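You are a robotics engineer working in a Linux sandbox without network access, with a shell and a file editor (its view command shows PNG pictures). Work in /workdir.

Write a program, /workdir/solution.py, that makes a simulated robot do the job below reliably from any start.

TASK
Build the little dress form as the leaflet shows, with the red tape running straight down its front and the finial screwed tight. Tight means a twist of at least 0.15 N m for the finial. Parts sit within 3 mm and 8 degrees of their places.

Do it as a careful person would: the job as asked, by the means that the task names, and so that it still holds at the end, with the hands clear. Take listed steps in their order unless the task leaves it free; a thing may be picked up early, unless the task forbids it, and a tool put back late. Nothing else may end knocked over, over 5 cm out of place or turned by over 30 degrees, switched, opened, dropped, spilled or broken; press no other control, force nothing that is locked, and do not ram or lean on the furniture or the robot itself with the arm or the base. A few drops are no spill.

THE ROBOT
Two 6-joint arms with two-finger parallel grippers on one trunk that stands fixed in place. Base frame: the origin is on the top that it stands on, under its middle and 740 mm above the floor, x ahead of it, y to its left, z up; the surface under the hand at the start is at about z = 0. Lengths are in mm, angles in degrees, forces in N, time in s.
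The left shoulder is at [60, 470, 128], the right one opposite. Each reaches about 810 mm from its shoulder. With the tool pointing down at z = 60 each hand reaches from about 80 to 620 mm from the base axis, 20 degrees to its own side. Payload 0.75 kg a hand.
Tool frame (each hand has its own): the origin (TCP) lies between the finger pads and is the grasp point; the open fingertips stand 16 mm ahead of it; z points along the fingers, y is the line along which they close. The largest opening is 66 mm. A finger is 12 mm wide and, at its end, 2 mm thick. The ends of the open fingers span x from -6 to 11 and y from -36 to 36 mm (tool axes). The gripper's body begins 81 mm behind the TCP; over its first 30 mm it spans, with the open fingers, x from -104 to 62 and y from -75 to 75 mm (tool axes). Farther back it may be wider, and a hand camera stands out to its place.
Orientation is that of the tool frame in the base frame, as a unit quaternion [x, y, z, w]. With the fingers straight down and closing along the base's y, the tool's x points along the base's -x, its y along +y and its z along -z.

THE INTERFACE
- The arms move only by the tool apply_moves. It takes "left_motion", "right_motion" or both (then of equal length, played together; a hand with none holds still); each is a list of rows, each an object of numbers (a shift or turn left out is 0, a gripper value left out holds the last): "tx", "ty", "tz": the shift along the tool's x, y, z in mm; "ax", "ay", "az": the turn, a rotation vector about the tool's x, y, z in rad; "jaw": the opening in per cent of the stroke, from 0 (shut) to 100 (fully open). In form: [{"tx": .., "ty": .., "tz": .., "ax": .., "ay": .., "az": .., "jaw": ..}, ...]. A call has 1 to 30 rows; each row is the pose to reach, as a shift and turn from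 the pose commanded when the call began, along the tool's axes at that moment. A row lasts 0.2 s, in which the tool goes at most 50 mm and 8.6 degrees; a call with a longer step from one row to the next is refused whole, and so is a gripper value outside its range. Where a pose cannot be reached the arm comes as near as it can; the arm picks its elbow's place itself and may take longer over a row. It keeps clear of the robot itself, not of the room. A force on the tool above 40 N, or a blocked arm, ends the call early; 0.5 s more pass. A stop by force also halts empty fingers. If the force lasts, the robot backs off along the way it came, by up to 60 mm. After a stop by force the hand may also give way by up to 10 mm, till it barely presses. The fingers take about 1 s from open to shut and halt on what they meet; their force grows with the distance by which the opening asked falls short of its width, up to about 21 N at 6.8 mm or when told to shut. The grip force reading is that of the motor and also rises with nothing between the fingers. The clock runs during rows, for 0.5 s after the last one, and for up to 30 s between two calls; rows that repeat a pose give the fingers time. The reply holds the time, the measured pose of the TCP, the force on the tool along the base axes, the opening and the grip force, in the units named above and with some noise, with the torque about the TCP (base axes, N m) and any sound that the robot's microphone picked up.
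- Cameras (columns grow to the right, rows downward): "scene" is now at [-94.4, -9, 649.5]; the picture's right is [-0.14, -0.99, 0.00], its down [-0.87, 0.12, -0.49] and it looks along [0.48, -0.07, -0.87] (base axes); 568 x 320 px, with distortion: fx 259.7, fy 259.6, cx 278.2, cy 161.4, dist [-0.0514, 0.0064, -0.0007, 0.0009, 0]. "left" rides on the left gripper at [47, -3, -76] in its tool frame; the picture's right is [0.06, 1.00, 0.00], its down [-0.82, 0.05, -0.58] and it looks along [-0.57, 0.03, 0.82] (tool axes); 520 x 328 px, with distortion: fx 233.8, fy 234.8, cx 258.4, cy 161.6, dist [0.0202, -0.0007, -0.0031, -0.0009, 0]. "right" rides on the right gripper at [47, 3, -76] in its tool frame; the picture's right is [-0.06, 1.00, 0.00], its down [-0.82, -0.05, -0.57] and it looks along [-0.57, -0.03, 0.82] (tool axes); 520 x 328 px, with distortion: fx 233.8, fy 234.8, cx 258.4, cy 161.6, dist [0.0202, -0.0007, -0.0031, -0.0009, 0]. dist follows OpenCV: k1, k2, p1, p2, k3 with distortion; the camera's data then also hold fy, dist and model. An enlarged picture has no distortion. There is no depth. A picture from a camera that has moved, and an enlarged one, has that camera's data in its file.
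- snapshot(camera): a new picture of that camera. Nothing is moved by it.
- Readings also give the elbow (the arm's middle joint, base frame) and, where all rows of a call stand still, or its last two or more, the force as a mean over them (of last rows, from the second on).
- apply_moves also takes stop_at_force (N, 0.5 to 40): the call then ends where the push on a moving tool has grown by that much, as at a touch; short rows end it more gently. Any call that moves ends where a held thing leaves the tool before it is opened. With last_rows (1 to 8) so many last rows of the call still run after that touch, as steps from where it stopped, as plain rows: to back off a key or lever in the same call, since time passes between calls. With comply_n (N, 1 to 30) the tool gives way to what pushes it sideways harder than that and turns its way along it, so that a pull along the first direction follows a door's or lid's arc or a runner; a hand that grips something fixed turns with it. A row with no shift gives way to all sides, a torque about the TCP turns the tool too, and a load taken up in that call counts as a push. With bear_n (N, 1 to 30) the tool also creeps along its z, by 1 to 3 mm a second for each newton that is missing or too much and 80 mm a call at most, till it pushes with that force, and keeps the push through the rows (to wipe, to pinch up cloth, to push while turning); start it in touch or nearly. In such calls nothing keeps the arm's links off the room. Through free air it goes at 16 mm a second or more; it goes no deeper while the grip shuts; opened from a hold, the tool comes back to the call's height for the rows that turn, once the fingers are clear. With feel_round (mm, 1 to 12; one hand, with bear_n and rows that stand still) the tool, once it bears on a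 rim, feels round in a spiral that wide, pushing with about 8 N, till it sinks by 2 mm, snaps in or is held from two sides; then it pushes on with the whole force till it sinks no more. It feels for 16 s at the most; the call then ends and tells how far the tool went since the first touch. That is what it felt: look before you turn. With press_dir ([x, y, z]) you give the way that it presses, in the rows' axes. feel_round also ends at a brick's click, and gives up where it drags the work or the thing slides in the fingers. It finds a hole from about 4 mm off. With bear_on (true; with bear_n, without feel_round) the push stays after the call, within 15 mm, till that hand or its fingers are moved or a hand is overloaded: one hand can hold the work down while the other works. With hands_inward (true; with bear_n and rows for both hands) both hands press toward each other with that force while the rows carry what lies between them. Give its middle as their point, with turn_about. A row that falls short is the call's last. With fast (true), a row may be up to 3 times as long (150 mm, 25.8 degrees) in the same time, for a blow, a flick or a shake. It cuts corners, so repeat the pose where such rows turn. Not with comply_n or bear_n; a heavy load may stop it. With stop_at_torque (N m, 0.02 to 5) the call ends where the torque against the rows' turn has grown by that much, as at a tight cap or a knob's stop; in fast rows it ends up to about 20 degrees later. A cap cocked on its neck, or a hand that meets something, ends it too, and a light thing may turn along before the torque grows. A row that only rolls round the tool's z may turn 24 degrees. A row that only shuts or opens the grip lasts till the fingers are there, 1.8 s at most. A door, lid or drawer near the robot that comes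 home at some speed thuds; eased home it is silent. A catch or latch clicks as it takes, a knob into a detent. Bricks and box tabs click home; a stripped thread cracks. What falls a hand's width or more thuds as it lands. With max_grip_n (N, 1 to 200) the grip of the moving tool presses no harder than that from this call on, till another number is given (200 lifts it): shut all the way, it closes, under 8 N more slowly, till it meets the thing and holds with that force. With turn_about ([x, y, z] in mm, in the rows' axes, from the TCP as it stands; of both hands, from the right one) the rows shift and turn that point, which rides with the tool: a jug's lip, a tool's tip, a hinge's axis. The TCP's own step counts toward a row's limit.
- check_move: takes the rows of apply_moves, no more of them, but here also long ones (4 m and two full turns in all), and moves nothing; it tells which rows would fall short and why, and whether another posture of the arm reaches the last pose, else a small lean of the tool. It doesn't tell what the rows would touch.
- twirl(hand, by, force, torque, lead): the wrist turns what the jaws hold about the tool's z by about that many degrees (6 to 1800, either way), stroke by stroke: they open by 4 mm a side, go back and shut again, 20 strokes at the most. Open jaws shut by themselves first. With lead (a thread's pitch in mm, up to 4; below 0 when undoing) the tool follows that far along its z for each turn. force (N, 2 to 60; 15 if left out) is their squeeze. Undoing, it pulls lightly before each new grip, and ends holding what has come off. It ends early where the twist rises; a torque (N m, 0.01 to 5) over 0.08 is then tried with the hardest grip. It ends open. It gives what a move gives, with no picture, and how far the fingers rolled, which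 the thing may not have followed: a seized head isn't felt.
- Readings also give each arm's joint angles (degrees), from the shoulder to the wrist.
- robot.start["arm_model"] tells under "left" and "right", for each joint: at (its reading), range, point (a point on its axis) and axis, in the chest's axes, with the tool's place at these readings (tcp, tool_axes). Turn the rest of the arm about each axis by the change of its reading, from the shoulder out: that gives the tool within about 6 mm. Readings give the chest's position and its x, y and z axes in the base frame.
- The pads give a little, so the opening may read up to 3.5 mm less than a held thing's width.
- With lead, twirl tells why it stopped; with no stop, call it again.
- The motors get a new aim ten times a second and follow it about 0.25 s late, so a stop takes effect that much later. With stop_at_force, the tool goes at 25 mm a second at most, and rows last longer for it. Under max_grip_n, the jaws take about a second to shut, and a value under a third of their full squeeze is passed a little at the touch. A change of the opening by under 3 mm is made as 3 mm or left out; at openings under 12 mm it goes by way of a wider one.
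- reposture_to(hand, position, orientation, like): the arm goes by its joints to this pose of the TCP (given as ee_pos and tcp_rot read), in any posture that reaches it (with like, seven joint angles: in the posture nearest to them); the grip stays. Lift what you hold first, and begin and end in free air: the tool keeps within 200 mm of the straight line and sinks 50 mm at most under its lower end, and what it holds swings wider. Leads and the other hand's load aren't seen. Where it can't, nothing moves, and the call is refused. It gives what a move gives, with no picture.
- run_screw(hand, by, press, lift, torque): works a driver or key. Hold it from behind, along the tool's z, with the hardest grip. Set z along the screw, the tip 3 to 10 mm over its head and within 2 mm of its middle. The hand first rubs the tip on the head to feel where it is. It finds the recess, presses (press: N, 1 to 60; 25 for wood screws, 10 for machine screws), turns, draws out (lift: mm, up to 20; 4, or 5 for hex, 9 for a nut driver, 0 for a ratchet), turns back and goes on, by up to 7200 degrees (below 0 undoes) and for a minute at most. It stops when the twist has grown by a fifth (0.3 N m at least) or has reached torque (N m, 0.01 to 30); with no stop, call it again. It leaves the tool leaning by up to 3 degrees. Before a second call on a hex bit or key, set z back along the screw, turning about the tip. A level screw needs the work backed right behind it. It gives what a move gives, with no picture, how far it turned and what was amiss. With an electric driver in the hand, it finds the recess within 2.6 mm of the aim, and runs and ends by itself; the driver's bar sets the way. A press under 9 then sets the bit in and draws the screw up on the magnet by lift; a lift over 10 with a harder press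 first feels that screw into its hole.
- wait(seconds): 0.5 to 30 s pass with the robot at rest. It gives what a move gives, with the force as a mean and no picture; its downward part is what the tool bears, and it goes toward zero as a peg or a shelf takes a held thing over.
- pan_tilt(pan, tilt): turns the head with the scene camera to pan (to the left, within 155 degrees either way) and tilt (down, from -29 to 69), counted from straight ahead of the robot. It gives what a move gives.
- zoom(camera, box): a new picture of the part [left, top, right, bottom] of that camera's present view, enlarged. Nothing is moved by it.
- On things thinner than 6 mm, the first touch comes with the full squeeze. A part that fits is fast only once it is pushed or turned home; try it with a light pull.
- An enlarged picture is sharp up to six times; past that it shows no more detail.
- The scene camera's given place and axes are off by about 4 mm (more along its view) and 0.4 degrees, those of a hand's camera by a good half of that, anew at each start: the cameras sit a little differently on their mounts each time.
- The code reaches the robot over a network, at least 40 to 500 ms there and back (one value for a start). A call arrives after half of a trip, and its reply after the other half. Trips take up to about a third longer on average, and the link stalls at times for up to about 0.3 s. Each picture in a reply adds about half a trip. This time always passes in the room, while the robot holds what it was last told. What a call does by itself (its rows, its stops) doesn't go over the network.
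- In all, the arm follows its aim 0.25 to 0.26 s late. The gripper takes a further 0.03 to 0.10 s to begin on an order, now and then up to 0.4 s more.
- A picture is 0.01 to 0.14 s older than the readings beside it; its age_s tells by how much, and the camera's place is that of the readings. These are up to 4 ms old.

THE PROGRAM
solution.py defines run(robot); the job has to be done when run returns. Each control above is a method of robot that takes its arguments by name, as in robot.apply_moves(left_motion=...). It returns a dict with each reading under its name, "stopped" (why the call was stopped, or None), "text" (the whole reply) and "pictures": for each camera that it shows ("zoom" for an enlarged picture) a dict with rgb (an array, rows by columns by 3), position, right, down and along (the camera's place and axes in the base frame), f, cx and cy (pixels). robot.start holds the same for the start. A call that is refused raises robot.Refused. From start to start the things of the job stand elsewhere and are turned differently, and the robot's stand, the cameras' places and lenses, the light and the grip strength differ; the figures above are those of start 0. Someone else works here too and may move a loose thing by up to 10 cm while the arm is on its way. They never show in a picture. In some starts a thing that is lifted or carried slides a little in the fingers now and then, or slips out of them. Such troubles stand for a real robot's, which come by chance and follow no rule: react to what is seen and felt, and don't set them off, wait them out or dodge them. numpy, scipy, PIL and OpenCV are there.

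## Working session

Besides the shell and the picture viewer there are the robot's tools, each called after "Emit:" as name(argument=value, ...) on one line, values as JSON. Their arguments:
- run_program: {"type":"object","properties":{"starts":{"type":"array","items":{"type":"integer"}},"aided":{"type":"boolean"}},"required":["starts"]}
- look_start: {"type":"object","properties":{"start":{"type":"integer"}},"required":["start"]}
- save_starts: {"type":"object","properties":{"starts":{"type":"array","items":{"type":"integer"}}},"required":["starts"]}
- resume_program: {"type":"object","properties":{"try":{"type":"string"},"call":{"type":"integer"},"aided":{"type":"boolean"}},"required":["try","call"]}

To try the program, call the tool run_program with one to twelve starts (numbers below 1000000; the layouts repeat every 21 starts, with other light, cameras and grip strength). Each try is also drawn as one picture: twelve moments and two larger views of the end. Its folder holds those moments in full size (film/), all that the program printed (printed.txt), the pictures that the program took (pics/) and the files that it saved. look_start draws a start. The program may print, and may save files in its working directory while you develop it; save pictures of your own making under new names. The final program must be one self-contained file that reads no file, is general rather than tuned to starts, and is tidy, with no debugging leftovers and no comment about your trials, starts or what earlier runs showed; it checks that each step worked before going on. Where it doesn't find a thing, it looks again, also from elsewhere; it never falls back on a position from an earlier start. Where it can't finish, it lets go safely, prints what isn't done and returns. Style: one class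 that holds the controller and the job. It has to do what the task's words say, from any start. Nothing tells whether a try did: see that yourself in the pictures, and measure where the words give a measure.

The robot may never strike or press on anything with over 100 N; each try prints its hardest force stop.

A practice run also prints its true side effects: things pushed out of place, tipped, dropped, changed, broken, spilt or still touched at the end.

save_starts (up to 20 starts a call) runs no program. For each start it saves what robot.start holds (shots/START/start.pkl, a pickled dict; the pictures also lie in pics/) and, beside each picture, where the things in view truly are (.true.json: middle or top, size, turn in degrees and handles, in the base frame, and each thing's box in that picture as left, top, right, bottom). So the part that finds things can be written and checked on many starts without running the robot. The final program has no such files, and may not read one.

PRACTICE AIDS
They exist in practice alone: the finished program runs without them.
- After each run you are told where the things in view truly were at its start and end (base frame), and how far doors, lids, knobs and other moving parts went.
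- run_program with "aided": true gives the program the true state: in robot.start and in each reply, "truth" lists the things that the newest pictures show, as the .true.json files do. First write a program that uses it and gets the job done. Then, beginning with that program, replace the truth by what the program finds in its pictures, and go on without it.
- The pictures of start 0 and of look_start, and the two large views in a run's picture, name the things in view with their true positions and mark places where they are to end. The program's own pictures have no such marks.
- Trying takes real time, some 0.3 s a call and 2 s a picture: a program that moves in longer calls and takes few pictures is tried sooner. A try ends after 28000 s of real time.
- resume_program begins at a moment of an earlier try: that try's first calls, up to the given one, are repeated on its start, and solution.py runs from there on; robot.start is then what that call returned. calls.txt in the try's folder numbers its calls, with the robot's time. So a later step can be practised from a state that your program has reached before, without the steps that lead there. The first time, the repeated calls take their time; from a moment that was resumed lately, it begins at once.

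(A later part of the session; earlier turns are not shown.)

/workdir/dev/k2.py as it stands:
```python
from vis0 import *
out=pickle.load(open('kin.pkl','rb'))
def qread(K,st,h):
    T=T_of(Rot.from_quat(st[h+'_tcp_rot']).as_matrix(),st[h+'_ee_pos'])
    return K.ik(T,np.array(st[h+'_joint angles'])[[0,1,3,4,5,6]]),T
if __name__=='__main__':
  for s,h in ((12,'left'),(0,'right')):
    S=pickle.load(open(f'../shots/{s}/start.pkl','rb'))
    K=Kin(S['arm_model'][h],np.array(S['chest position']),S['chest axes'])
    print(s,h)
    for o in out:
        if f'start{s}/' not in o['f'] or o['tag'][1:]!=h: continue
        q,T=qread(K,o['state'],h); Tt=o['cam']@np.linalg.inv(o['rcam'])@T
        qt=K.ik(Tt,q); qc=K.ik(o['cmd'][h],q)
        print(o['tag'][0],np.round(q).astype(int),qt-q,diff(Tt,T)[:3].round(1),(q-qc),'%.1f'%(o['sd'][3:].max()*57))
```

```bash
cd /workdir; ls; ls dev runs | head -100; cat dev/base.py
```

```text
dev
pics
runs
shots
solution.py
start0
dev:
base.py
c1.py
c2.py
e1.py
e2.py
e3.py
e4.py
f1.py
f2.py
k1.py
k2.py
k3.py
kin.pkl
mont.py
obs.pkl
params.pkl
r1.py
shapes2.pkl
vis0.py

runs:
002_start1
003_start1
004_start1
005_start1
006_start0
006_start11
006_start13
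006_start16
006_start17
006_start18
006_start19
006_start2
006_start3
006_start6
006_start8
006_start9
007_start0
007_start12
007_start14
007_start8
008_start0
008_start12
008_start3
008_start8
import numpy as np, cv2, pickle, time
from scipy.spatial.transform import Rotation as Rot
np.set_printoptions(precision=2, suppress=True, linewidth=200)
def T_of(R,p):
    T=np.eye(4); T[:3,:3]=R; T[:3,3]=p; return T
def rv(v): return Rot.from_rotvec(v).as_matrix()
def Rz(d): return rv([0,0,np.radians(d)])
DOWN=np.diag([-1.,1,-1])
class Dev:
    def __init__(s, robot):
        s.robot=robot; s.last=robot.start; s.log=[]; s.n=0
        s.cmd={h:s.pose(h) for h in ('left','right')}
        s.truth={}
        s.upd(robot.start)
    def upd(s,r):
        if 'left_ee_pos' in r: s.last=r
        for t in r.get('truth') or []: s.truth[t['name']]=t
        return r
    def pose(s,h):
        return T_of(Rot.from_quat(s.last[h+'_tcp_rot']).as_matrix(), s.last[h+'_ee_pos'])
    def rows(s,h,T,step=25,ang=6,hold=2,jaw=None):
        D=np.linalg.inv(s.cmd[h])@T
        v=Rot.from_matrix(D[:3,:3]).as_rotvec(); p=D[:3,3]
        n=int(max(1,np.ceil(np.linalg.norm(p)/step),np.ceil(np.degrees(np.linalg.norm(v))/ang)))
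        return p,v,n
    def move(s,h,T,step=25,ang=6,hold=2,jaw=None,**kw):
        while True:
            p,v,n=s.rows(h,T,step,ang)
            m=min(n,30-hold)
            rows=[]
            for i in list(range(1,m+1))+[m]*(hold if m==n else 0):
                f=i/n
                d=dict(zip(('tx','ty','tz','ax','ay','az'),map(float,np.r_[p*f,v*f])))
                if jaw is not None: d['jaw']=jaw
                rows.append(d)
            r=s.upd(s.robot.apply_moves(**{h+'_motion':rows},**kw))
            s.cmd[h]=s.cmd[h]@T_of(rv(v*m/n),p*m/n)
            if r['stopped']:
                print('STOPPED',r['stopped']); s.cmd[h]=s.pose(h); return r
            if m==n: return r
    def err(s,h,T):
        P=s.pose(h)
        return np.r_[P[:3,3]-T[:3,3], np.degrees(Rot.from_matrix(P[:3,:3]@T[:3,:3].T).as_rotvec())]
    def keep(s,tag,p,r):
        d={k:v for k,v in s.last.items() if k not in ('pictures','text','arm_model')}
        s.log.append(dict(tag=tag,pic=p,state=d,truth=dict(s.truth),cmd={k:v.copy() for k,v in s.cmd.items()}))
        cv2.imwrite('%03d_%s.png'%(s.n,tag.replace(' ','_')),p['rgb'][:,:,::-1]); s.n+=1
        return p
    def snap(s,cam,tag):
        r=s.upd(s.robot.snapshot(camera=cam)); return s.keep(tag,r['pictures'][cam],r)
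    def zoom(s,cam,box,tag):
        r=s.upd(s.robot.zoom(camera=cam,box=[int(b) for b in box])); return s.keep(tag,r['pictures']['zoom'],r)
    def dump(s): pickle.dump(s.log,open('log.pkl','wb'))
def proj(p, X):
    d = np.array(X,float)-p['position']
    x,y,z = d@p['right'], d@p['down'], d@p['along']
    x=x/z; y=y/z; r2=x*x+y*y
    k=p.get('dist',[0]*5); s=1+k[0]*r2+k[1]*r2*r2
    return p['cx']+p['f']*x*s, p['cy']+p.get('fy',p['f'])*y*s
class Kin:
    def __init__(s,m,chest,axes):
        A=np.array(axes,float).T
        idx=[0,1,3,4,5,6]
        s.q0=np.array(m['at'])[idx]
        s.ax=np.array([A@np.array(m['axis'][i]) for i in idx]); s.ax/=np.linalg.norm(s.ax,axis=1)[:,None]
        s.pt=np.array([A@np.array(m['point'][i])+chest for i in idx])
        s.rng=np.array(m['range'])[idx]
        R=A@np.array(m['tool_axes']).T
        s.T0=T_of(Rot.from_matrix(R).as_matrix(),A@np.array(m['tcp'])+chest)
    def fk(s,q,full=False):
        T=np.eye(4); ax=[];pt=[]
        for a,p,d in zip(s.ax,s.pt,np.radians(q-s.q0)):
            ax.append(T[:3,:3]@a); pt.append(T[:3,:3]@p+T[:3,3])
            R=rv(a*d); T=T@T_of(R,p-R@p)
        T=T@s.T0
        return (T,np.array(ax),np.array(pt)) if full else T
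    def ik(s,T,q):
        q=np.array(q,float)
        for i in range(40):
            P,ax,pt=s.fk(q,True)
            e=np.r_[T[:3,3]-P[:3,3],200*Rot.from_matrix(T[:3,:3]@P[:3,:3].T).as_rotvec()]
            if np.abs(e).max()<0.01: return q
            J=np.vstack([np.cross(ax,P[:3,3]-pt).T,200*ax.T])
            d=np.degrees(np.linalg.solve(J.T@J+np.eye(6),J.T@e)); d*=min(1,20/np.abs(d).max())
            q+=d
        return None
def park(d):
    for h,sg in (('left',1),('right',-1)):
        P=d.pose(h); 
        T=T_of(DOWN,P[:3,3]); T[2,3]=max(T[2,3],240); T[0,3]=min(T[0,3],300)
        d.move(h,T,step=45,hold=0)
        d.move(h,T_of(DOWN,[260,470*sg,300]),step=45,hold=1)
def look_head(d,X):
    pan=np.degrees(np.arctan2(X[1],X[0]+0)); 
    return d.upd(d.robot.pan_tilt(pan=float(pan),tilt=60))
def cam_in_tool(d,h):
    p=d.robot.start['pictures'][h]; s=d.robot.start
    T=T_of(Rot.from_quat(s[h+'_tcp_rot']).as_matrix(), s[h+'_ee_pos'])
    return np.linalg.inv(T)@T_of(np.c_[p['right'],p['down'],p['along']],p['position'])
def tool_R(az,tilt):
    return Rz(az)@rv([0,-np.radians(tilt),0])@DOWN
def joints(d,h): return np.array(d.last[h+'_joint angles'])[[0,1,3,4,5,6]]
def jmove(d,h,K,q1,hold=2,step=40,ang=7):
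    q0=K.ik(d.cmd[h],joints(d,h))
    n=1
    while True:
        Ts=[K.fk(q0+(q1-q0)*i/n) for i in range(n+1)]
        if all(np.linalg.norm(a[:3,3]-b[:3,3])<step and np.degrees(Rot.from_matrix(a[:3,:3].T@b[:3,:3]).magnitude())<ang for a,b in zip(Ts,Ts[1:])): break
        n+=1
    Ts=Ts[1:]+[Ts[-1]]*hold
    while Ts:
        ch=[]
        while Ts and len(ch)<20: ch.append(Ts.pop(0))
        rows=[]
        for T in ch:
            D=np.linalg.inv(d.cmd[h])@T
            rows.append(dict(zip(('tx','ty','tz','ax','ay','az'),map(float,np.r_[D[:3,3],Rot.from_matrix(D[:3,:3]).as_rotvec()]))))
        r=d.upd(d.robot.apply_moves(**{h+'_motion':rows})); d.cmd[h]=ch[-1]
        if r['stopped']: print('STOP',r['stopped']); d.cmd[h]=d.pose(h); return r
    return r
```

```bash
cd /workdir; cat dev/vis0.py; cat dev/e4.py
```

```text
from base import *
from types import SimpleNamespace as NS
def loft(rings,power=2.0,counts=None):
    rings=np.array(rings,float)
    seg=np.diff(rings,axis=0)
    ln=np.hypot(seg[:,0],seg[:,1]); d=seg/ln[:,None]
    d=np.vstack([[0,1,1,0],d,[0,-1,-1,0]])
    ang=np.arctan2(d[:,0],d[:,1]); sharp=np.abs(np.diff(ang))>np.radians(24)
    if counts is not None: counts,sharp=counts
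    else: counts=np.maximum(1,np.ceil(ln/2.0)).astype(int)
    rows=[rings[0]]; tan=[d[0]]
    for k,n in enumerate(counts):
        t=np.linspace(0,1,n+1)[:,None]
        a=d[k+1] if sharp[k] else (d[k]+d[k+1])/2
        b=d[k+1] if sharp[k+1] else (d[k+2]+d[k+1])/2
        rows+=list(rings[k]+t*seg[k]); tan+=list(a+t*(b-a))
    rows=np.array(rows+[rings[-1]]+list(rings[sharp])); m=len(tan)+1
    tan=np.array(tan+[d[-1]]+[d[1]]*sharp.sum())
    N=96 if rings[:,1].max()>20 else 48
    th=np.arange(N)*2*np.pi/N
    rho=(np.abs(np.cos(th))**power+np.abs(np.sin(th))**power)**(-1/power)
    u,v=rho*np.cos(th),rho*np.sin(th)
    du,dv=-np.sign(v)*np.abs(v)**(power-1),np.sign(u)*np.abs(u)**(power-1)
    z,a,b,c=[rows[:,i,None] for i in range(4)]; dz,da,db,dc=[tan[:,i,None] for i in range(4)]
    P=np.stack([a*u,c+b*v,z+0*u],-1); Tt=np.stack([a*du,b*dv,0*z*u],-1)
    n=np.cross(Tt,np.stack([da*u,dc+db*v,dz+0*u],-1)); n/=np.linalg.norm(n,axis=-1,keepdims=True)
    Tt/=np.linalg.norm(Tt,axis=-1,keepdims=True)
    idx=np.arange(len(rows)*N).reshape(-1,N)
    links=np.vstack([np.c_[idx[:m-1].ravel(),idx[1:m].ravel()],np.c_[idx[1:m-1].ravel(),np.roll(idx[1:m-1],1,1).ravel()]])
    return NS(rings=rings,power=power,P=P.reshape(-1,3),n=n.reshape(-1,3),t=Tt.reshape(-1,3),links=links,crease=idx[m:].ravel(),counts=(counts,sharp))
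def inside(s,X,m=0.5):
    r=s.rings; z=X[...,2]
    ok=(z>r[0,0]+m*.6)&(z<r[-1,0]-m*.6)&(np.abs(X[...,0])<r[:,1].max())
    Y=X[ok]; z=Y[:,2]
    a,b,c=[np.interp(z,r[:,0],r[:,i]) for i in (1,2,3)]
    ok[ok]=np.abs(Y[:,0]/np.maximum(a-m,.01))**s.power+np.abs((Y[:,1]-c)/np.maximum(b-m,.01))**s.power<1
    return ok
def view_of(p):
    rgb=p['rgb']; f=p['f']
    if 'dist' in p:
        K=np.array([[f,0,p['cx']],[0,p['fy'],p['cy']],[0,0,1]]); K2=K.copy(); K2[1,1]=f
        mx,my=cv2.initUndistortRectifyMap(K,np.array(p['dist']),None,K2,rgb.shape[1::-1],cv2.CV_32FC1)
        rgb=cv2.remap(rgb,mx,my,cv2.INTER_CUBIC,borderMode=cv2.BORDER_REPLICATE)
    R=Rot.from_matrix(np.c_[p['right'],p['down'],p['along']]).as_matrix()
    im=cv2.GaussianBlur(rgb.astype(np.float32),(0,0),0.8)
    return NS(rgb=rgb,im=im,T=T_of(R,p['position']),f=f,c=np.array([p['cx'],p['cy']]))
def project(v,X):
    Y=(X-v.T[:3,3])@v.T[:3,:3]
    return v.c+v.f*Y[...,:2]/np.maximum(Y[...,2:],1),Y[...,2]
STEPS=np.cumsum(np.linspace(1.0,7,32))
def outline(v,bodies,T,others=(),gap=4):
    """bodies: [(solid, pose in group)]"""
    out=[]; C=v.T[:3,3]
    for k,(s,L) in enumerate(bodies):
        W=T@L; c=(C-W[:3,3])@W[:3,:3]
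        g=((c-s.P)*s.n).sum(1); i,j=s.links.T; hit=g[i]*g[j]<0; i,j=i[hit],j[hit]
        w=(g[i]/(g[i]-g[j]))[:,None]
        P=np.vstack([s.P[i]*(1-w)+s.P[j]*w,s.P[s.crease]])
        n=np.vstack([s.n[i]*(1-w)+s.n[j]*w,np.cross(s.t[s.crease],c-s.P[s.crease])])
        n/=np.linalg.norm(n,axis=1,keepdims=True)+1e-9
        out.append(np.c_[P@W[:3,:3].T+W[:3,3],n@W[:3,:3].T,np.full(len(P),k),np.r_[i,s.crease],np.r_[j,s.crease],np.r_[w[:,0],0*s.crease],np.arange(len(P))<len(i)])
    E=np.vstack(out); E=E[np.argsort(-E[:,10],kind='stable')]
    uv,z=project(v,E[:,:3]); h,w=v.im.shape[:2]
    ok=(z>20)&(uv[:,0]>3)&(uv[:,0]<w-4)&(uv[:,1]>3)&(uv[:,1]<h-4)
    E,uv=E[ok],uv[ok]
    d=C-E[:,:3]; d/=np.linalg.norm(d,axis=1,keepdims=True)
    X=E[:,None,:3]+STEPS[None,:,None]*d[:,None]
    ok=np.ones(len(E),bool)
    for s,W in [(s,T@L) for s,L in bodies]+list(others):
        ok[ok]=~inside(s,(X[ok]-W[:3,3])@W[:3,:3]).any(1)
    E,uv=E[ok],uv[ok]
    _,keep=np.unique((uv//gap)@[1,4096],return_index=True)
    E,uv=E[keep],uv[keep]
    m=(E[:,3:6]@v.T[:3,:3])[:,:2]; nm=np.linalg.norm(m,axis=1,keepdims=True)
    z=project(v,E[:,:3])[1]
    return NS(P=E[:,:3],uv=uv,m=m/nm,g=E[:,3:6]*v.f/(z[:,None]*nm),body=E[:,6].astype(int),i=E[:,7].astype(int),j=E[:,8].astype(int),w=E[:,9],sil=E[:,10]>0)
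def measure(v,e,reach):
    L=int(np.ceil(reach))+1; s=np.arange(-L-1,L+2,dtype=np.float32)
    t=e.m[:,::-1]*[1,-1]
    pr=0
    for k in (-1.5,0,1.5):
        xy=(e.uv[:,None]+s[None,:,None]*e.m[:,None]+k*t[:,None]).astype(np.float32)
        pr=pr+cv2.remap(v.im,xy[...,0],xy[...,1],cv2.INTER_LINEAR,borderMode=cv2.BORDER_REPLICATE)/3
    lg=np.log(pr+12); d=lg[:,2:]-lg[:,:-2]
    st=np.sqrt(d.mean(2)**2+16*(d[...,0]-d[...,1])**2+4*(d[...,2]-d[...,1])**2)
    lin=np.linalg.norm(pr[:,2:]-pr[:,:-2],axis=2)
    peak=(lin[:,1:-1]>=lin[:,:-2])&(lin[:,1:-1]>=lin[:,2:])
    s=s[2:-2]
    sc=np.where(peak,np.sqrt(np.minimum(st[:,1:-1],0.6))*np.exp(-0.5*(s/reach)**2*1.5),0)
    k=sc.argmax(1); r=np.arange(len(k))
    a,b,c=lin[r,k],lin[r,k+1],lin[r,k+2]
    off=s[k]+np.clip(0.5*(a-c)/np.minimum(a-2*b+c,-1e-3),-.5,.5)
    return off,np.where(sc[r,k]>0,st[r,k+1],0)
def nudge(T,x):
    return T_of(rv(x[3:])@T[:3,:3],T[:3,3]+x[:3])
def diff(T,T0):
    return np.r_[T[:3,3]-T0[:3,3],Rot.from_matrix(T[:3,:3]@T0[:3,:3].T).as_rotvec()]
def weights(off,st,scale):
    return np.clip((st-0.04)/0.12,0,1)/(1+(off/scale)**2)**2
def fit(bodies,T,views,info,prior=None,others=(),reaches=(8,6,4,3,2.5,2.5)):
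    prior=T if prior is None else prior
    for reach in reaches:
        J=[];off=[];st=[]
        for v in views:
            e=outline(v,bodies,T,others)
            if len(e.P)==0: continue
            o,s=measure(v,e,reach)
            J.append(np.c_[e.g,np.cross(e.P-T[:3,3],e.g)]); off.append(o); st.append(s)
        if not J: return T,0,9,info
        J=np.vstack(J);off=np.concatenate(off);st=np.concatenate(st)
        x=np.zeros(6); x0=diff(T,prior)
        for it in range(4):
            w=weights(off-J@x,st,max(1.0,reach*(1.0,.7,.5,.4)[it]))*0.5
            H=J.T@(w[:,None]*J)+info
            x=np.linalg.solve(H,J.T@(w*off)-info@x0)
        T=nudge(T,x)
    res=off-J@x; good=(np.abs(res)<1.2)&(st>0.06)
    return T,good.mean(),np.sqrt((res[good]**2).mean()) if good.any() else 9,H
def info_of(s,a): 
    return np.diag(1/np.r_[np.ones(3)*s,np.radians(np.ones(3)*a)]**2)
def draw(v,bodies,T,others=(),scale=2,im=None):
    e=outline(v,bodies,T,others,gap=3)
    if im is None: im=cv2.resize(v.rgb[:,:,::-1],None,fx=scale,fy=scale,interpolation=cv2.INTER_CUBIC)
    for p,s in zip(e.uv,e.sil): cv2.circle(im,tuple(int(x) for x in (p+.5)*scale*16-8),14,(255,0,255) if s else (255,255,0),-1,cv2.LINE_AA,4)
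    return im
def shift_search(v,bodies,T,rng,step=2,others=()):
    """turn the camera so that the outline fits best"""
    lg=np.log(cv2.GaussianBlur(v.im,(0,0),step*.8)+12)
    F=np.dstack([lg.mean(2),4*(lg[...,0]-lg[...,1]),2*(lg[...,2]-lg[...,1])])
    gx,gy=cv2.Sobel(F,-1,1,0)/4*step,cv2.Sobel(F,-1,0,1)/4*step
    O=[]
    for k in range(8):
        a=k*np.pi/8; al=np.linalg.norm(gx*np.cos(a)+gy*np.sin(a),axis=2); ac=np.linalg.norm(-gx*np.sin(a)+gy*np.cos(a),axis=2)
        O.append(np.pad(np.clip(al-ac,0,0.3),rng+2))
    best=(-1,)
    for sc in (0.88,0.94,1,1.06,1.12):
      for roll in (-6,-3,0,3,6):
        C=v.T[:3,3]; ax=T[:3,3]-C; T2=T_of(rv(ax/np.linalg.norm(ax)*np.radians(roll))@T[:3,:3],C+ax*sc)
        e=outline(v,bodies,T2,others,gap=6); S=0
        for (x,y),k in zip(np.round(e.uv).astype(int),np.round(np.arctan2(e.m[:,1],e.m[:,0])/np.pi*8).astype(int)%8):
            S=S+O[k][y+2:y+2*rng+3:step,x+2:x+2*rng+3:step]
        if len(e.uv)<10: continue
        S=S/len(e.uv); iy,ix=np.unravel_index(S.argmax(),S.shape)
        if S.max()>best[0]: best=(S.max(),T2,np.array([ix,iy])*step-rng,e.uv.mean(0))
    _,T2,d,u=best
    a=np.r_[u-v.c,v.f];b=np.r_[u+d-v.c,v.f]; a/=np.linalg.norm(a); b/=np.linalg.norm(b)
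    w=np.cross(a,b); w*=np.arcsin(np.linalg.norm(w))/(np.linalg.norm(w)+1e-12)
    R=rv(v.T[:3,:3]@w); C=v.T[:3,3]
    return T_of(R@T2[:3,:3],C+R@(T2[:3,3]-C)),best[0]
def rnd(L): return [(z,r,r,0) for z,r in L]
def ten(z): return ([(z,10,6.5,0),(z+11.2,10,6.5,0),(z+11.8,9.6,6.1,0)],14)
SH={
'iron foot':[(rnd([(1.5,62),(8,62),(11,57),(14,55),(18,26),(21,24)]),2),ten(21)],
'turned column':[(rnd([(0,17),(13,17),(17,11.5),(27,13.2),(40,10.8),(43,16),(51,16)]),2),ten(51)],
'hem plate':[([(0,44,29,0),(15,44,29,0)],2),ten(15)],
'hip section':[([(0,42,27,0),(12,42,27,0),(24,41,26.5,0),(36,38.5,25,0),(47,35,23.5,0)],2),ten(47)],
'waist section':[([(0,35.5,23.5,0),(10,32,21.5,0),(20,30,20,0),(30,30.5,20.5,0),(39,32,22,0)],2),ten(39)],
'bust section':[([(0,32,22,0),(10,35,23.5,0),(20,37.5,25,0),(28,38.5,25.5,0),(37,39,24,0)],2),ten(37)],
'shoulder section':[([(0,39,24,0),(8,42,23,0),(16,44.5,21,0),(21,42,19,0),(26,31,16,0),(30,19,14,0),(32,13,12,0)],2),(rnd([(32,3),(66,3)]),2)],
'neck piece':[(rnd([(0,13),(18,13)]),2),(rnd([(18,4),(18.05,4)]),2)],
'neck cap':[(rnd([(0,15),(1.2,16),(7.5,16),(9,15)]),2),(rnd([(9,4),(9.05,4)]),2)],
'finial':[(rnd([(0,9.5),(3.5,9.5),(6,13.3),(17,13.3),(24,7.5),(26.5,2.8),(29,0.5)]),2)],
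}
I4=np.eye(4)
def bodies_of(sh): return [(loft(r,p),I4) for r,p in sh]
def pose_of(t): return T_of(Rz(t.get('yaw',-90)),[t['centre'][0],t['centre'][1],0])
def run(robot):
    d=Dev(robot); s=robot.start
    K={h:Kin(s['arm_model'][h],np.array(s['chest position']),s['chest axes']) for h in ('left','right')}
    park(d)
    d.upd(robot.pan_tilt(pan=0,tilt=67)); d.snap('scene','scene67')
    rng=np.random.default_rng(int(s['left_ee_pos'][0]))
    for h,sg in (('left',1),('right',-1)):
        C=cam_in_tool(d,h); home=K[h].ik(d.cmd[h],joints(d,h)); n=0
        while n<22:
            p=np.array([rng.uniform(60,290),sg*rng.uniform(-60,330),rng.uniform(120,260)])
            if np.hypot(p[0],p[1])<200 and p[0]<170: continue
            az=rng.uniform(0,360); look=p[:2]+150*np.array([np.cos(np.radians(az)),np.sin(np.radians(az))])
            if not (50<look[0]<330 and abs(look[1])<320): continue
            T=T_of(rv(np.radians(rng.normal(0,1,3)*[10,10,0]))@tool_R(az,0),p)
            q=K[h].ik(T,home)
            if q is None or q[4]<30 or q[2]<20 or (q<K[h].rng[:,0]+6).any() or (q>K[h].rng[:,1]-6).any() or abs(q[3])>70: continue
            if p[0]>250 and p[1]>-100 and p[2]<200: continue
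            n+=1
            jmove(d,h,K[h],q); d.snap(h,'k'+h)
            if n%4==0:
                for k in range(2):
                    dq=rng.choice([-1,1],6)*3 if k==0 else -dq
                    jmove(d,h,K[h],q+dq,hold=0); jmove(d,h,K[h],q); d.snap(h,'r'+h)
        jmove(d,h,K[h],home,hold=0)
    d.upd(robot.pan_tilt(pan=0,tilt=40))
    for az in (0,90,180):
        T=T_of(tool_R(az,0),[260,-250,300]); jmove(d,'right',K['right'],K['right'].ik(T,joints(d,'right')))
        p=d.snap('scene','g'); u,v=proj(p,[260,-250,370]); d.zoom('scene',[u-140,v-80,u+140,v+80],'grip')
    d.dump()
```

View /workdir/start0/pics/000_scene.png

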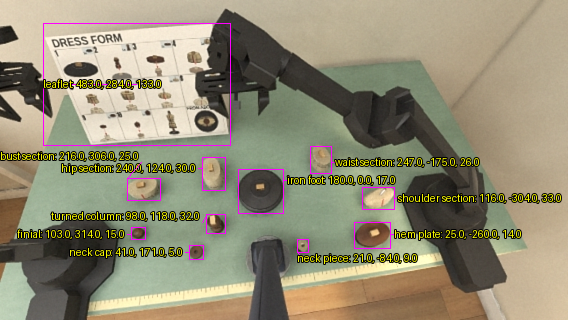

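```bash
cd /workdir; ls runs/002_start1 runs/003_start1 runs/004_start1 runs/005_start1 | head -120; ls runs/006_start0; ls pics; cat dev/mont.py; cat dev/k3.py | head -80
```

```text
runs/002_start1:
pics

runs/003_start1:
a_scene.png
calls.txt
film
film.png
pics
printed.txt
solution.py

runs/004_start1:
a_scene.png
calls.txt
film
film.png
leaf.png
leaf0.png
leaf1.png
leaf2.png
leaf3.png
part_bust_section.png
part_finial.png
part_foot.png
part_hem_plate.png
part_hip_section.png
part_neck_cap.png
part_neck_piece.png
part_shoulder_section.png
part_turned_column.png
part_waist_section.png
pics
printed.txt
solution.py

runs/005_start1:
000_foot0.png
001_foot0z.png
calls.txt
film
film.png
log.pkl
pics
printed.txt
solution.py
000_scene50.png
001_scene67.png
002_turned_column.png
003_hem_plate.png
004_hip_section.png
005_waist_section.png
006_bust_section.png
007_shoulder_section.png
008_neck_piece.png
009_neck_cap.png
010_finial.png
011_iron_foot.png
calls.txt
film
film.png
log.pkl
pics
printed.txt
solution.py
all0.png
all1.png
leafall.png
parts.png
t.png
t2.png
import cv2,numpy as np,sys,glob
def mont(ims,cols,out,scale=1):
    h=max(i.shape[0] for i in ims); w=max(i.shape[1] for i in ims)
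    ims=[np.pad(i,((0,h-i.shape[0]),(0,w-i.shape[1]),(0,0))) for i in ims]
    while len(ims)%cols: ims.append(np.zeros_like(ims[0]))
    m=np.vstack([np.hstack(ims[i:i+cols]) for i in range(0,len(ims),cols)])
    if scale!=1: m=cv2.resize(m,None,fx=scale,fy=scale,interpolation=cv2.INTER_AREA if scale<1 else cv2.INTER_CUBIC)
    cv2.imwrite(out,m)
if __name__=='__main__':
    mont([cv2.imread(f) for f in sys.argv[3:]],int(sys.argv[1]),'/workdir/pics/t.png',float(sys.argv[2]))
from k2 import *
from scipy.optimize import least_squares
import sys
def model(K,q,x,C,sg):
    T,ax,pt=K.fk(q,True)
    g=np.array([0,0,-1.])
    tau=np.array([np.cross(T[:3,3]-100*T[:3,2]-pt[i],g)@ax[i] for i in range(6)])/400
    T=K.fk(q+x[:6]+x[18:24]*tau+x[24:30]*sg+x[30:36]*np.radians(q-[70,0,90,0,90,0]))
    T=T_of(rv(np.radians(x[9:12])),x[6:9])@T
    return T@C@T_of(rv(np.radians(x[15:18])),x[12:15])
for s in (12,0,8,3):
  for h in ('left','right'):
    S=pickle.load(open(f'../shots/{s}/start.pkl','rb'))
    K=Kin(S['arm_model'][h],np.array(S['chest position']),S['chest axes'])
    D=[]
    for o in out:
        if f'start{s}/' not in o['f'] or o['tag'][1:]!=h or o['g']<.7 or o['sd'][3:].max()*57>.45: continue
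        q,T=qread(K,o['state'],h); qc=K.ik(o['cmd'][h],q)
        D.append([q,np.linalg.inv(T)@o['rcam'],o,q-qc])
    m=np.mean([d[3] for d in D],0)
    for use in ([0,1,2,3,4,5]+list(range(12,18)),list(range(9))+list(range(12,18)),list(range(18)),list(range(24)),list(range(30)),list(range(24))+list(range(30,36))):
        def f(y,raw=False):
            x=np.zeros(36); x[use]=y; r=[]
            for q,C,o,e in D:
                M=model(K,q,x,C,np.sign(e-m))
                if raw: r.append(diff(M@np.linalg.inv(C),o['cam']@np.linalg.inv(C))*[1,1,1,57,57,57]); continue
                T0=T_of(np.eye(3),o['piv']); dd=diff(M@np.linalg.inv(o['cam'])@T0,T0)
                L=np.linalg.cholesky(np.linalg.inv(np.linalg.inv(o['H'])+np.linalg.inv(info_of(.4,.05)))); r.append(L.T@dd)
            return np.array(r) if raw else np.r_[np.ravel(r),y/np.r_[[10]*6,[30]*3,[3]*3,[3]*3,[.4]*3,[2]*18][use]]
        r=least_squares(f,np.zeros(len(use)),loss='soft_l1')
        x=np.zeros(36); x[use]=r.x
        print(s,h,len(use),'cost %.0f'%r.cost,np.sqrt((f(r.x,True)**2).mean(0)), end=' ')
        if len(use)==15: print(x[:18])
        elif len(use)==30 and 24 in use: print(x[6:12],x[18:30])
        elif len(use)==30: print(x[30:])
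        else: print()
```

```bash
cd /workdir; python3 -c "
import pickle,json
s=pickle.load(open('shots/0/start.pkl','rb'))
print(s.keys()); print(json.dumps(s['arm_model'],indent=0)[:3000].replace('\n',' '))
for k in range(20):
    s=pickle.load(open(f'shots/{k}/start.pkl','rb'))
    print(k,s['left_ee_pos'],s['right_ee_pos'],s['chest position'],s['head pan, tilt'],s['pictures']['scene']['position'])
"
```

```text
dict_keys(['stopped', 'text', 'time_s', 'left_ee_pos', 'left_tcp_rot', 'left_force', 'left_moment', 'left_opening', 'left_grasp_force', 'left_joint angles', 'left_elbow', 'right_ee_pos', 'right_tcp_rot', 'right_force', 'right_moment', 'right_opening', 'right_grasp_force', 'right_joint angles', 'right_elbow', 'chest position', 'chest axes', 'head pan, tilt', 'pictures', 'arm_model'])
{ "left": { "at": [ 4.1, -20.55, 0.0, 106.4, -0.13, 94.67, 4.0 ], "range": [ [ -175.0, 175.0 ], [ -104.0, 70.0 ], [ 0.0, 0.0 ], [ 2.0, 178.0 ], [ -175.0, 175.0 ], [ -105.0, 126.0 ], [ -175.0, 175.0 ] ], "point": [ [ 60.0, 470.0, -48.0 ], [ 60.0, 470.0, 0.0 ], [ 60.0, 470.0, 0.0 ], [ 10.6, 473.5, 301.8 ], [ 209.5, 459.3, 316.3 ], [ 309.0, 452.1, 323.6 ], [ 308.1, 452.5, 218.8 ] ], "axis": [ [ 0.0, 0.0, -1.0 ], [ 0.0715, 0.9974, 0.0 ], [ 0.0, 0.0, 0.0 ], [ 0.0715, 0.9974, 0.0 ], [ -0.9948, 0.0713, -0.0724 ], [ 0.0713, 0.9975, 0.0023 ], [ 0.009, -0.0029, 1.0 ] ], "slides": [ false, false, false, false, false, false, false ], "tcp": [ 307.3, 452.7, 123.8 ], "tool_axes": [ [ -1.0, 0.0008, 0.0082 ], [ 0.0009, 1.0, 0.0029 ], [ -0.0082, 0.0029, -1.0 ] ] }, "right": { "at": [ 64.37, 48.28, 0.0, 16.23, 0.12, 116.38, 64.23 ], "range": [ [ -175.0, 175.0 ], [ -104.0, 70.0 ], [ 0.0, 0.0 ], [ 2.0, 178.0 ], [ -175.0, 175.0 ], [ -105.0, 126.0 ], [ -175.0, 175.0 ] ], "point": [ [ 60.0, -470.0, -48.0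 ], [ 60.0, -470.0, 0.0 ], [ 60.0, -470.0, 0.0 ], [ 174.0, -232.4, 155.2 ], [ 252.1, -69.6, 241.3 ], [ 291.2, 11.8, 284.4 ], [ 290.3, 10.4, 179.6 ] ], "axis": [ [ 0.0, 0.0, 1.0 ], [ -0.9016, 0.4326, 0.0 ], [ 0.0, 0.0, 0.0 ], [ -0.9016, 0.4326, 0.0 ], [ 0.3905, 0.8138, 0.4304 ], [ -0.902, 0.4318, 0.0019 ], [ -0.0084, -0.0131, -0.9999 ] ], "slides": [ false, false, false, false, false, false, false ], "tcp": [ 289.6, 9.2, 84.6 ], "tool_axes": [ [ -1.0, -0.0024, 0.0076 ], [ -0.0025, 0.9999, -0.013 ], [ -0.0076, -0.0131, -0.9999 ] ] } }
0 [307.4, 452.7, 251.8] [289.6, 9.1, 212.5] [-0.0, -0.2, 128.1] [-7.9, 60.9] [-94.4  -9.  649.5]
1 [258.5, 329.5, 339.5] [395.3, -469.0, 204.3] [0.0, -0.2, 128.0] [17.3, 64.3] [-100.8   18.5  645.6]
2 [307.5, 432.0, 294.9] [395.9, -469.6, 203.8] [0.0, -0.0, 128.0] [0.1, 64.3] [-9.790e+01  1.000e-01  6.456e+02]
3 [358.7, 273.1, 215.5] [344.4, -82.7, 213.9] [0.1, -0.0, 128.1] [3.0, 65.6] [-99.1   3.2 643.1]
4 [329.5, 452.6, 328.6] [395.5, -469.5, 204.3] [0.0, 0.1, 128.1] [7.0, 68.8] [-104.     6.9  641. ]
5 [313.3, 166.8, 283.0] [344.2, -82.0, 213.8] [-0.1, 0.1, 128.1] [-8.8, 63.8] [-98.1  -9.5 646.1]
6 [327.3, 354.0, 280.8] [395.3, -469.4, 203.5] [-0.1, -0.0, 128.1] [-7.4, 68.8] [-104.1   -7.2  641. ]
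7 [369.5, 197.5, 215.2] [350.4, -50.0, 212.4] [0.0, -0.0, 127.9] [6.5, 63.0] [-96.7   7.2 647.1]
8 [291.2, 301.3, 313.6] [290.1, -7.6, 213.3] [-0.1, 0.1, 128.0] [2.7, 68.8] [-103.7    2.7  641. ]
9 [405.4, 442.0, 285.2] [290.0, 2.5, 213.3] [-0.0, 0.0, 128.0] [7.7, 66.7] [-101.5    7.9  643.1]
10 [356.3, 377.6, 238.0] [290.0, 7.1, 213.7] [-0.1, 0.1, 128.2] [-11.3, 66.9] [-102.3  -11.5  642.9]
11 [301.3, 392.4, 258.3] [290.0, -8.4, 212.8] [0.0, 0.1, 128.0] [15.4, 63.9] [-99.6  16.6 646. ]
12 [288.0, 390.8, 331.6] [395.3, -470.4, 204.3] [-0.0, 0.0, 128.0] [-7.2, 67.8] [-102.9   -7.2  641.9]
13 [306.2, 371.9, 296.8] [395.6, -469.8, 204.5] [0.1, -0.0, 128.0] [-12.8, 59.7] [-94.1 -15.  650.8]
14 [270.7, 358.0, 298.6] [395.6, -470.2, 204.3] [-0.1, 0.0, 128.0] [10.9, 65.6] [-100.6   11.4  644.2]
15 [323.1, 395.0, 299.8] [290.2, 1.8, 213.3] [0.1, 0.0, 127.9] [16.3, 64.7] [-100.9   17.3  645.2]
16 [270.3, 318.7, 332.1] [395.1, -470.1, 203.7] [-0.1, -0.1, 128.1] [-1.8, 68.8] [-103.7   -1.8  641. ]
17 [270.8, 229.3, 330.7] [346.1, -75.5, 214.5] [-0.2, -0.1, 128.0] [-3.7, 68.8] [-103.8   -3.7  641. ]
18 [420.1, 330.6, 215.4] [288.5, -34.4, 243.1] [0.0, 0.0, 128.0] [-24.6, 68.8] [-108.7  -23.4  641. ]
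19 [395.5, 470.9, 203.9] [290.3, -301.1, 341.1] [0.2, -0.2, 128.0] [0.0, 68.8] [-103.7    0.   641. ]
```

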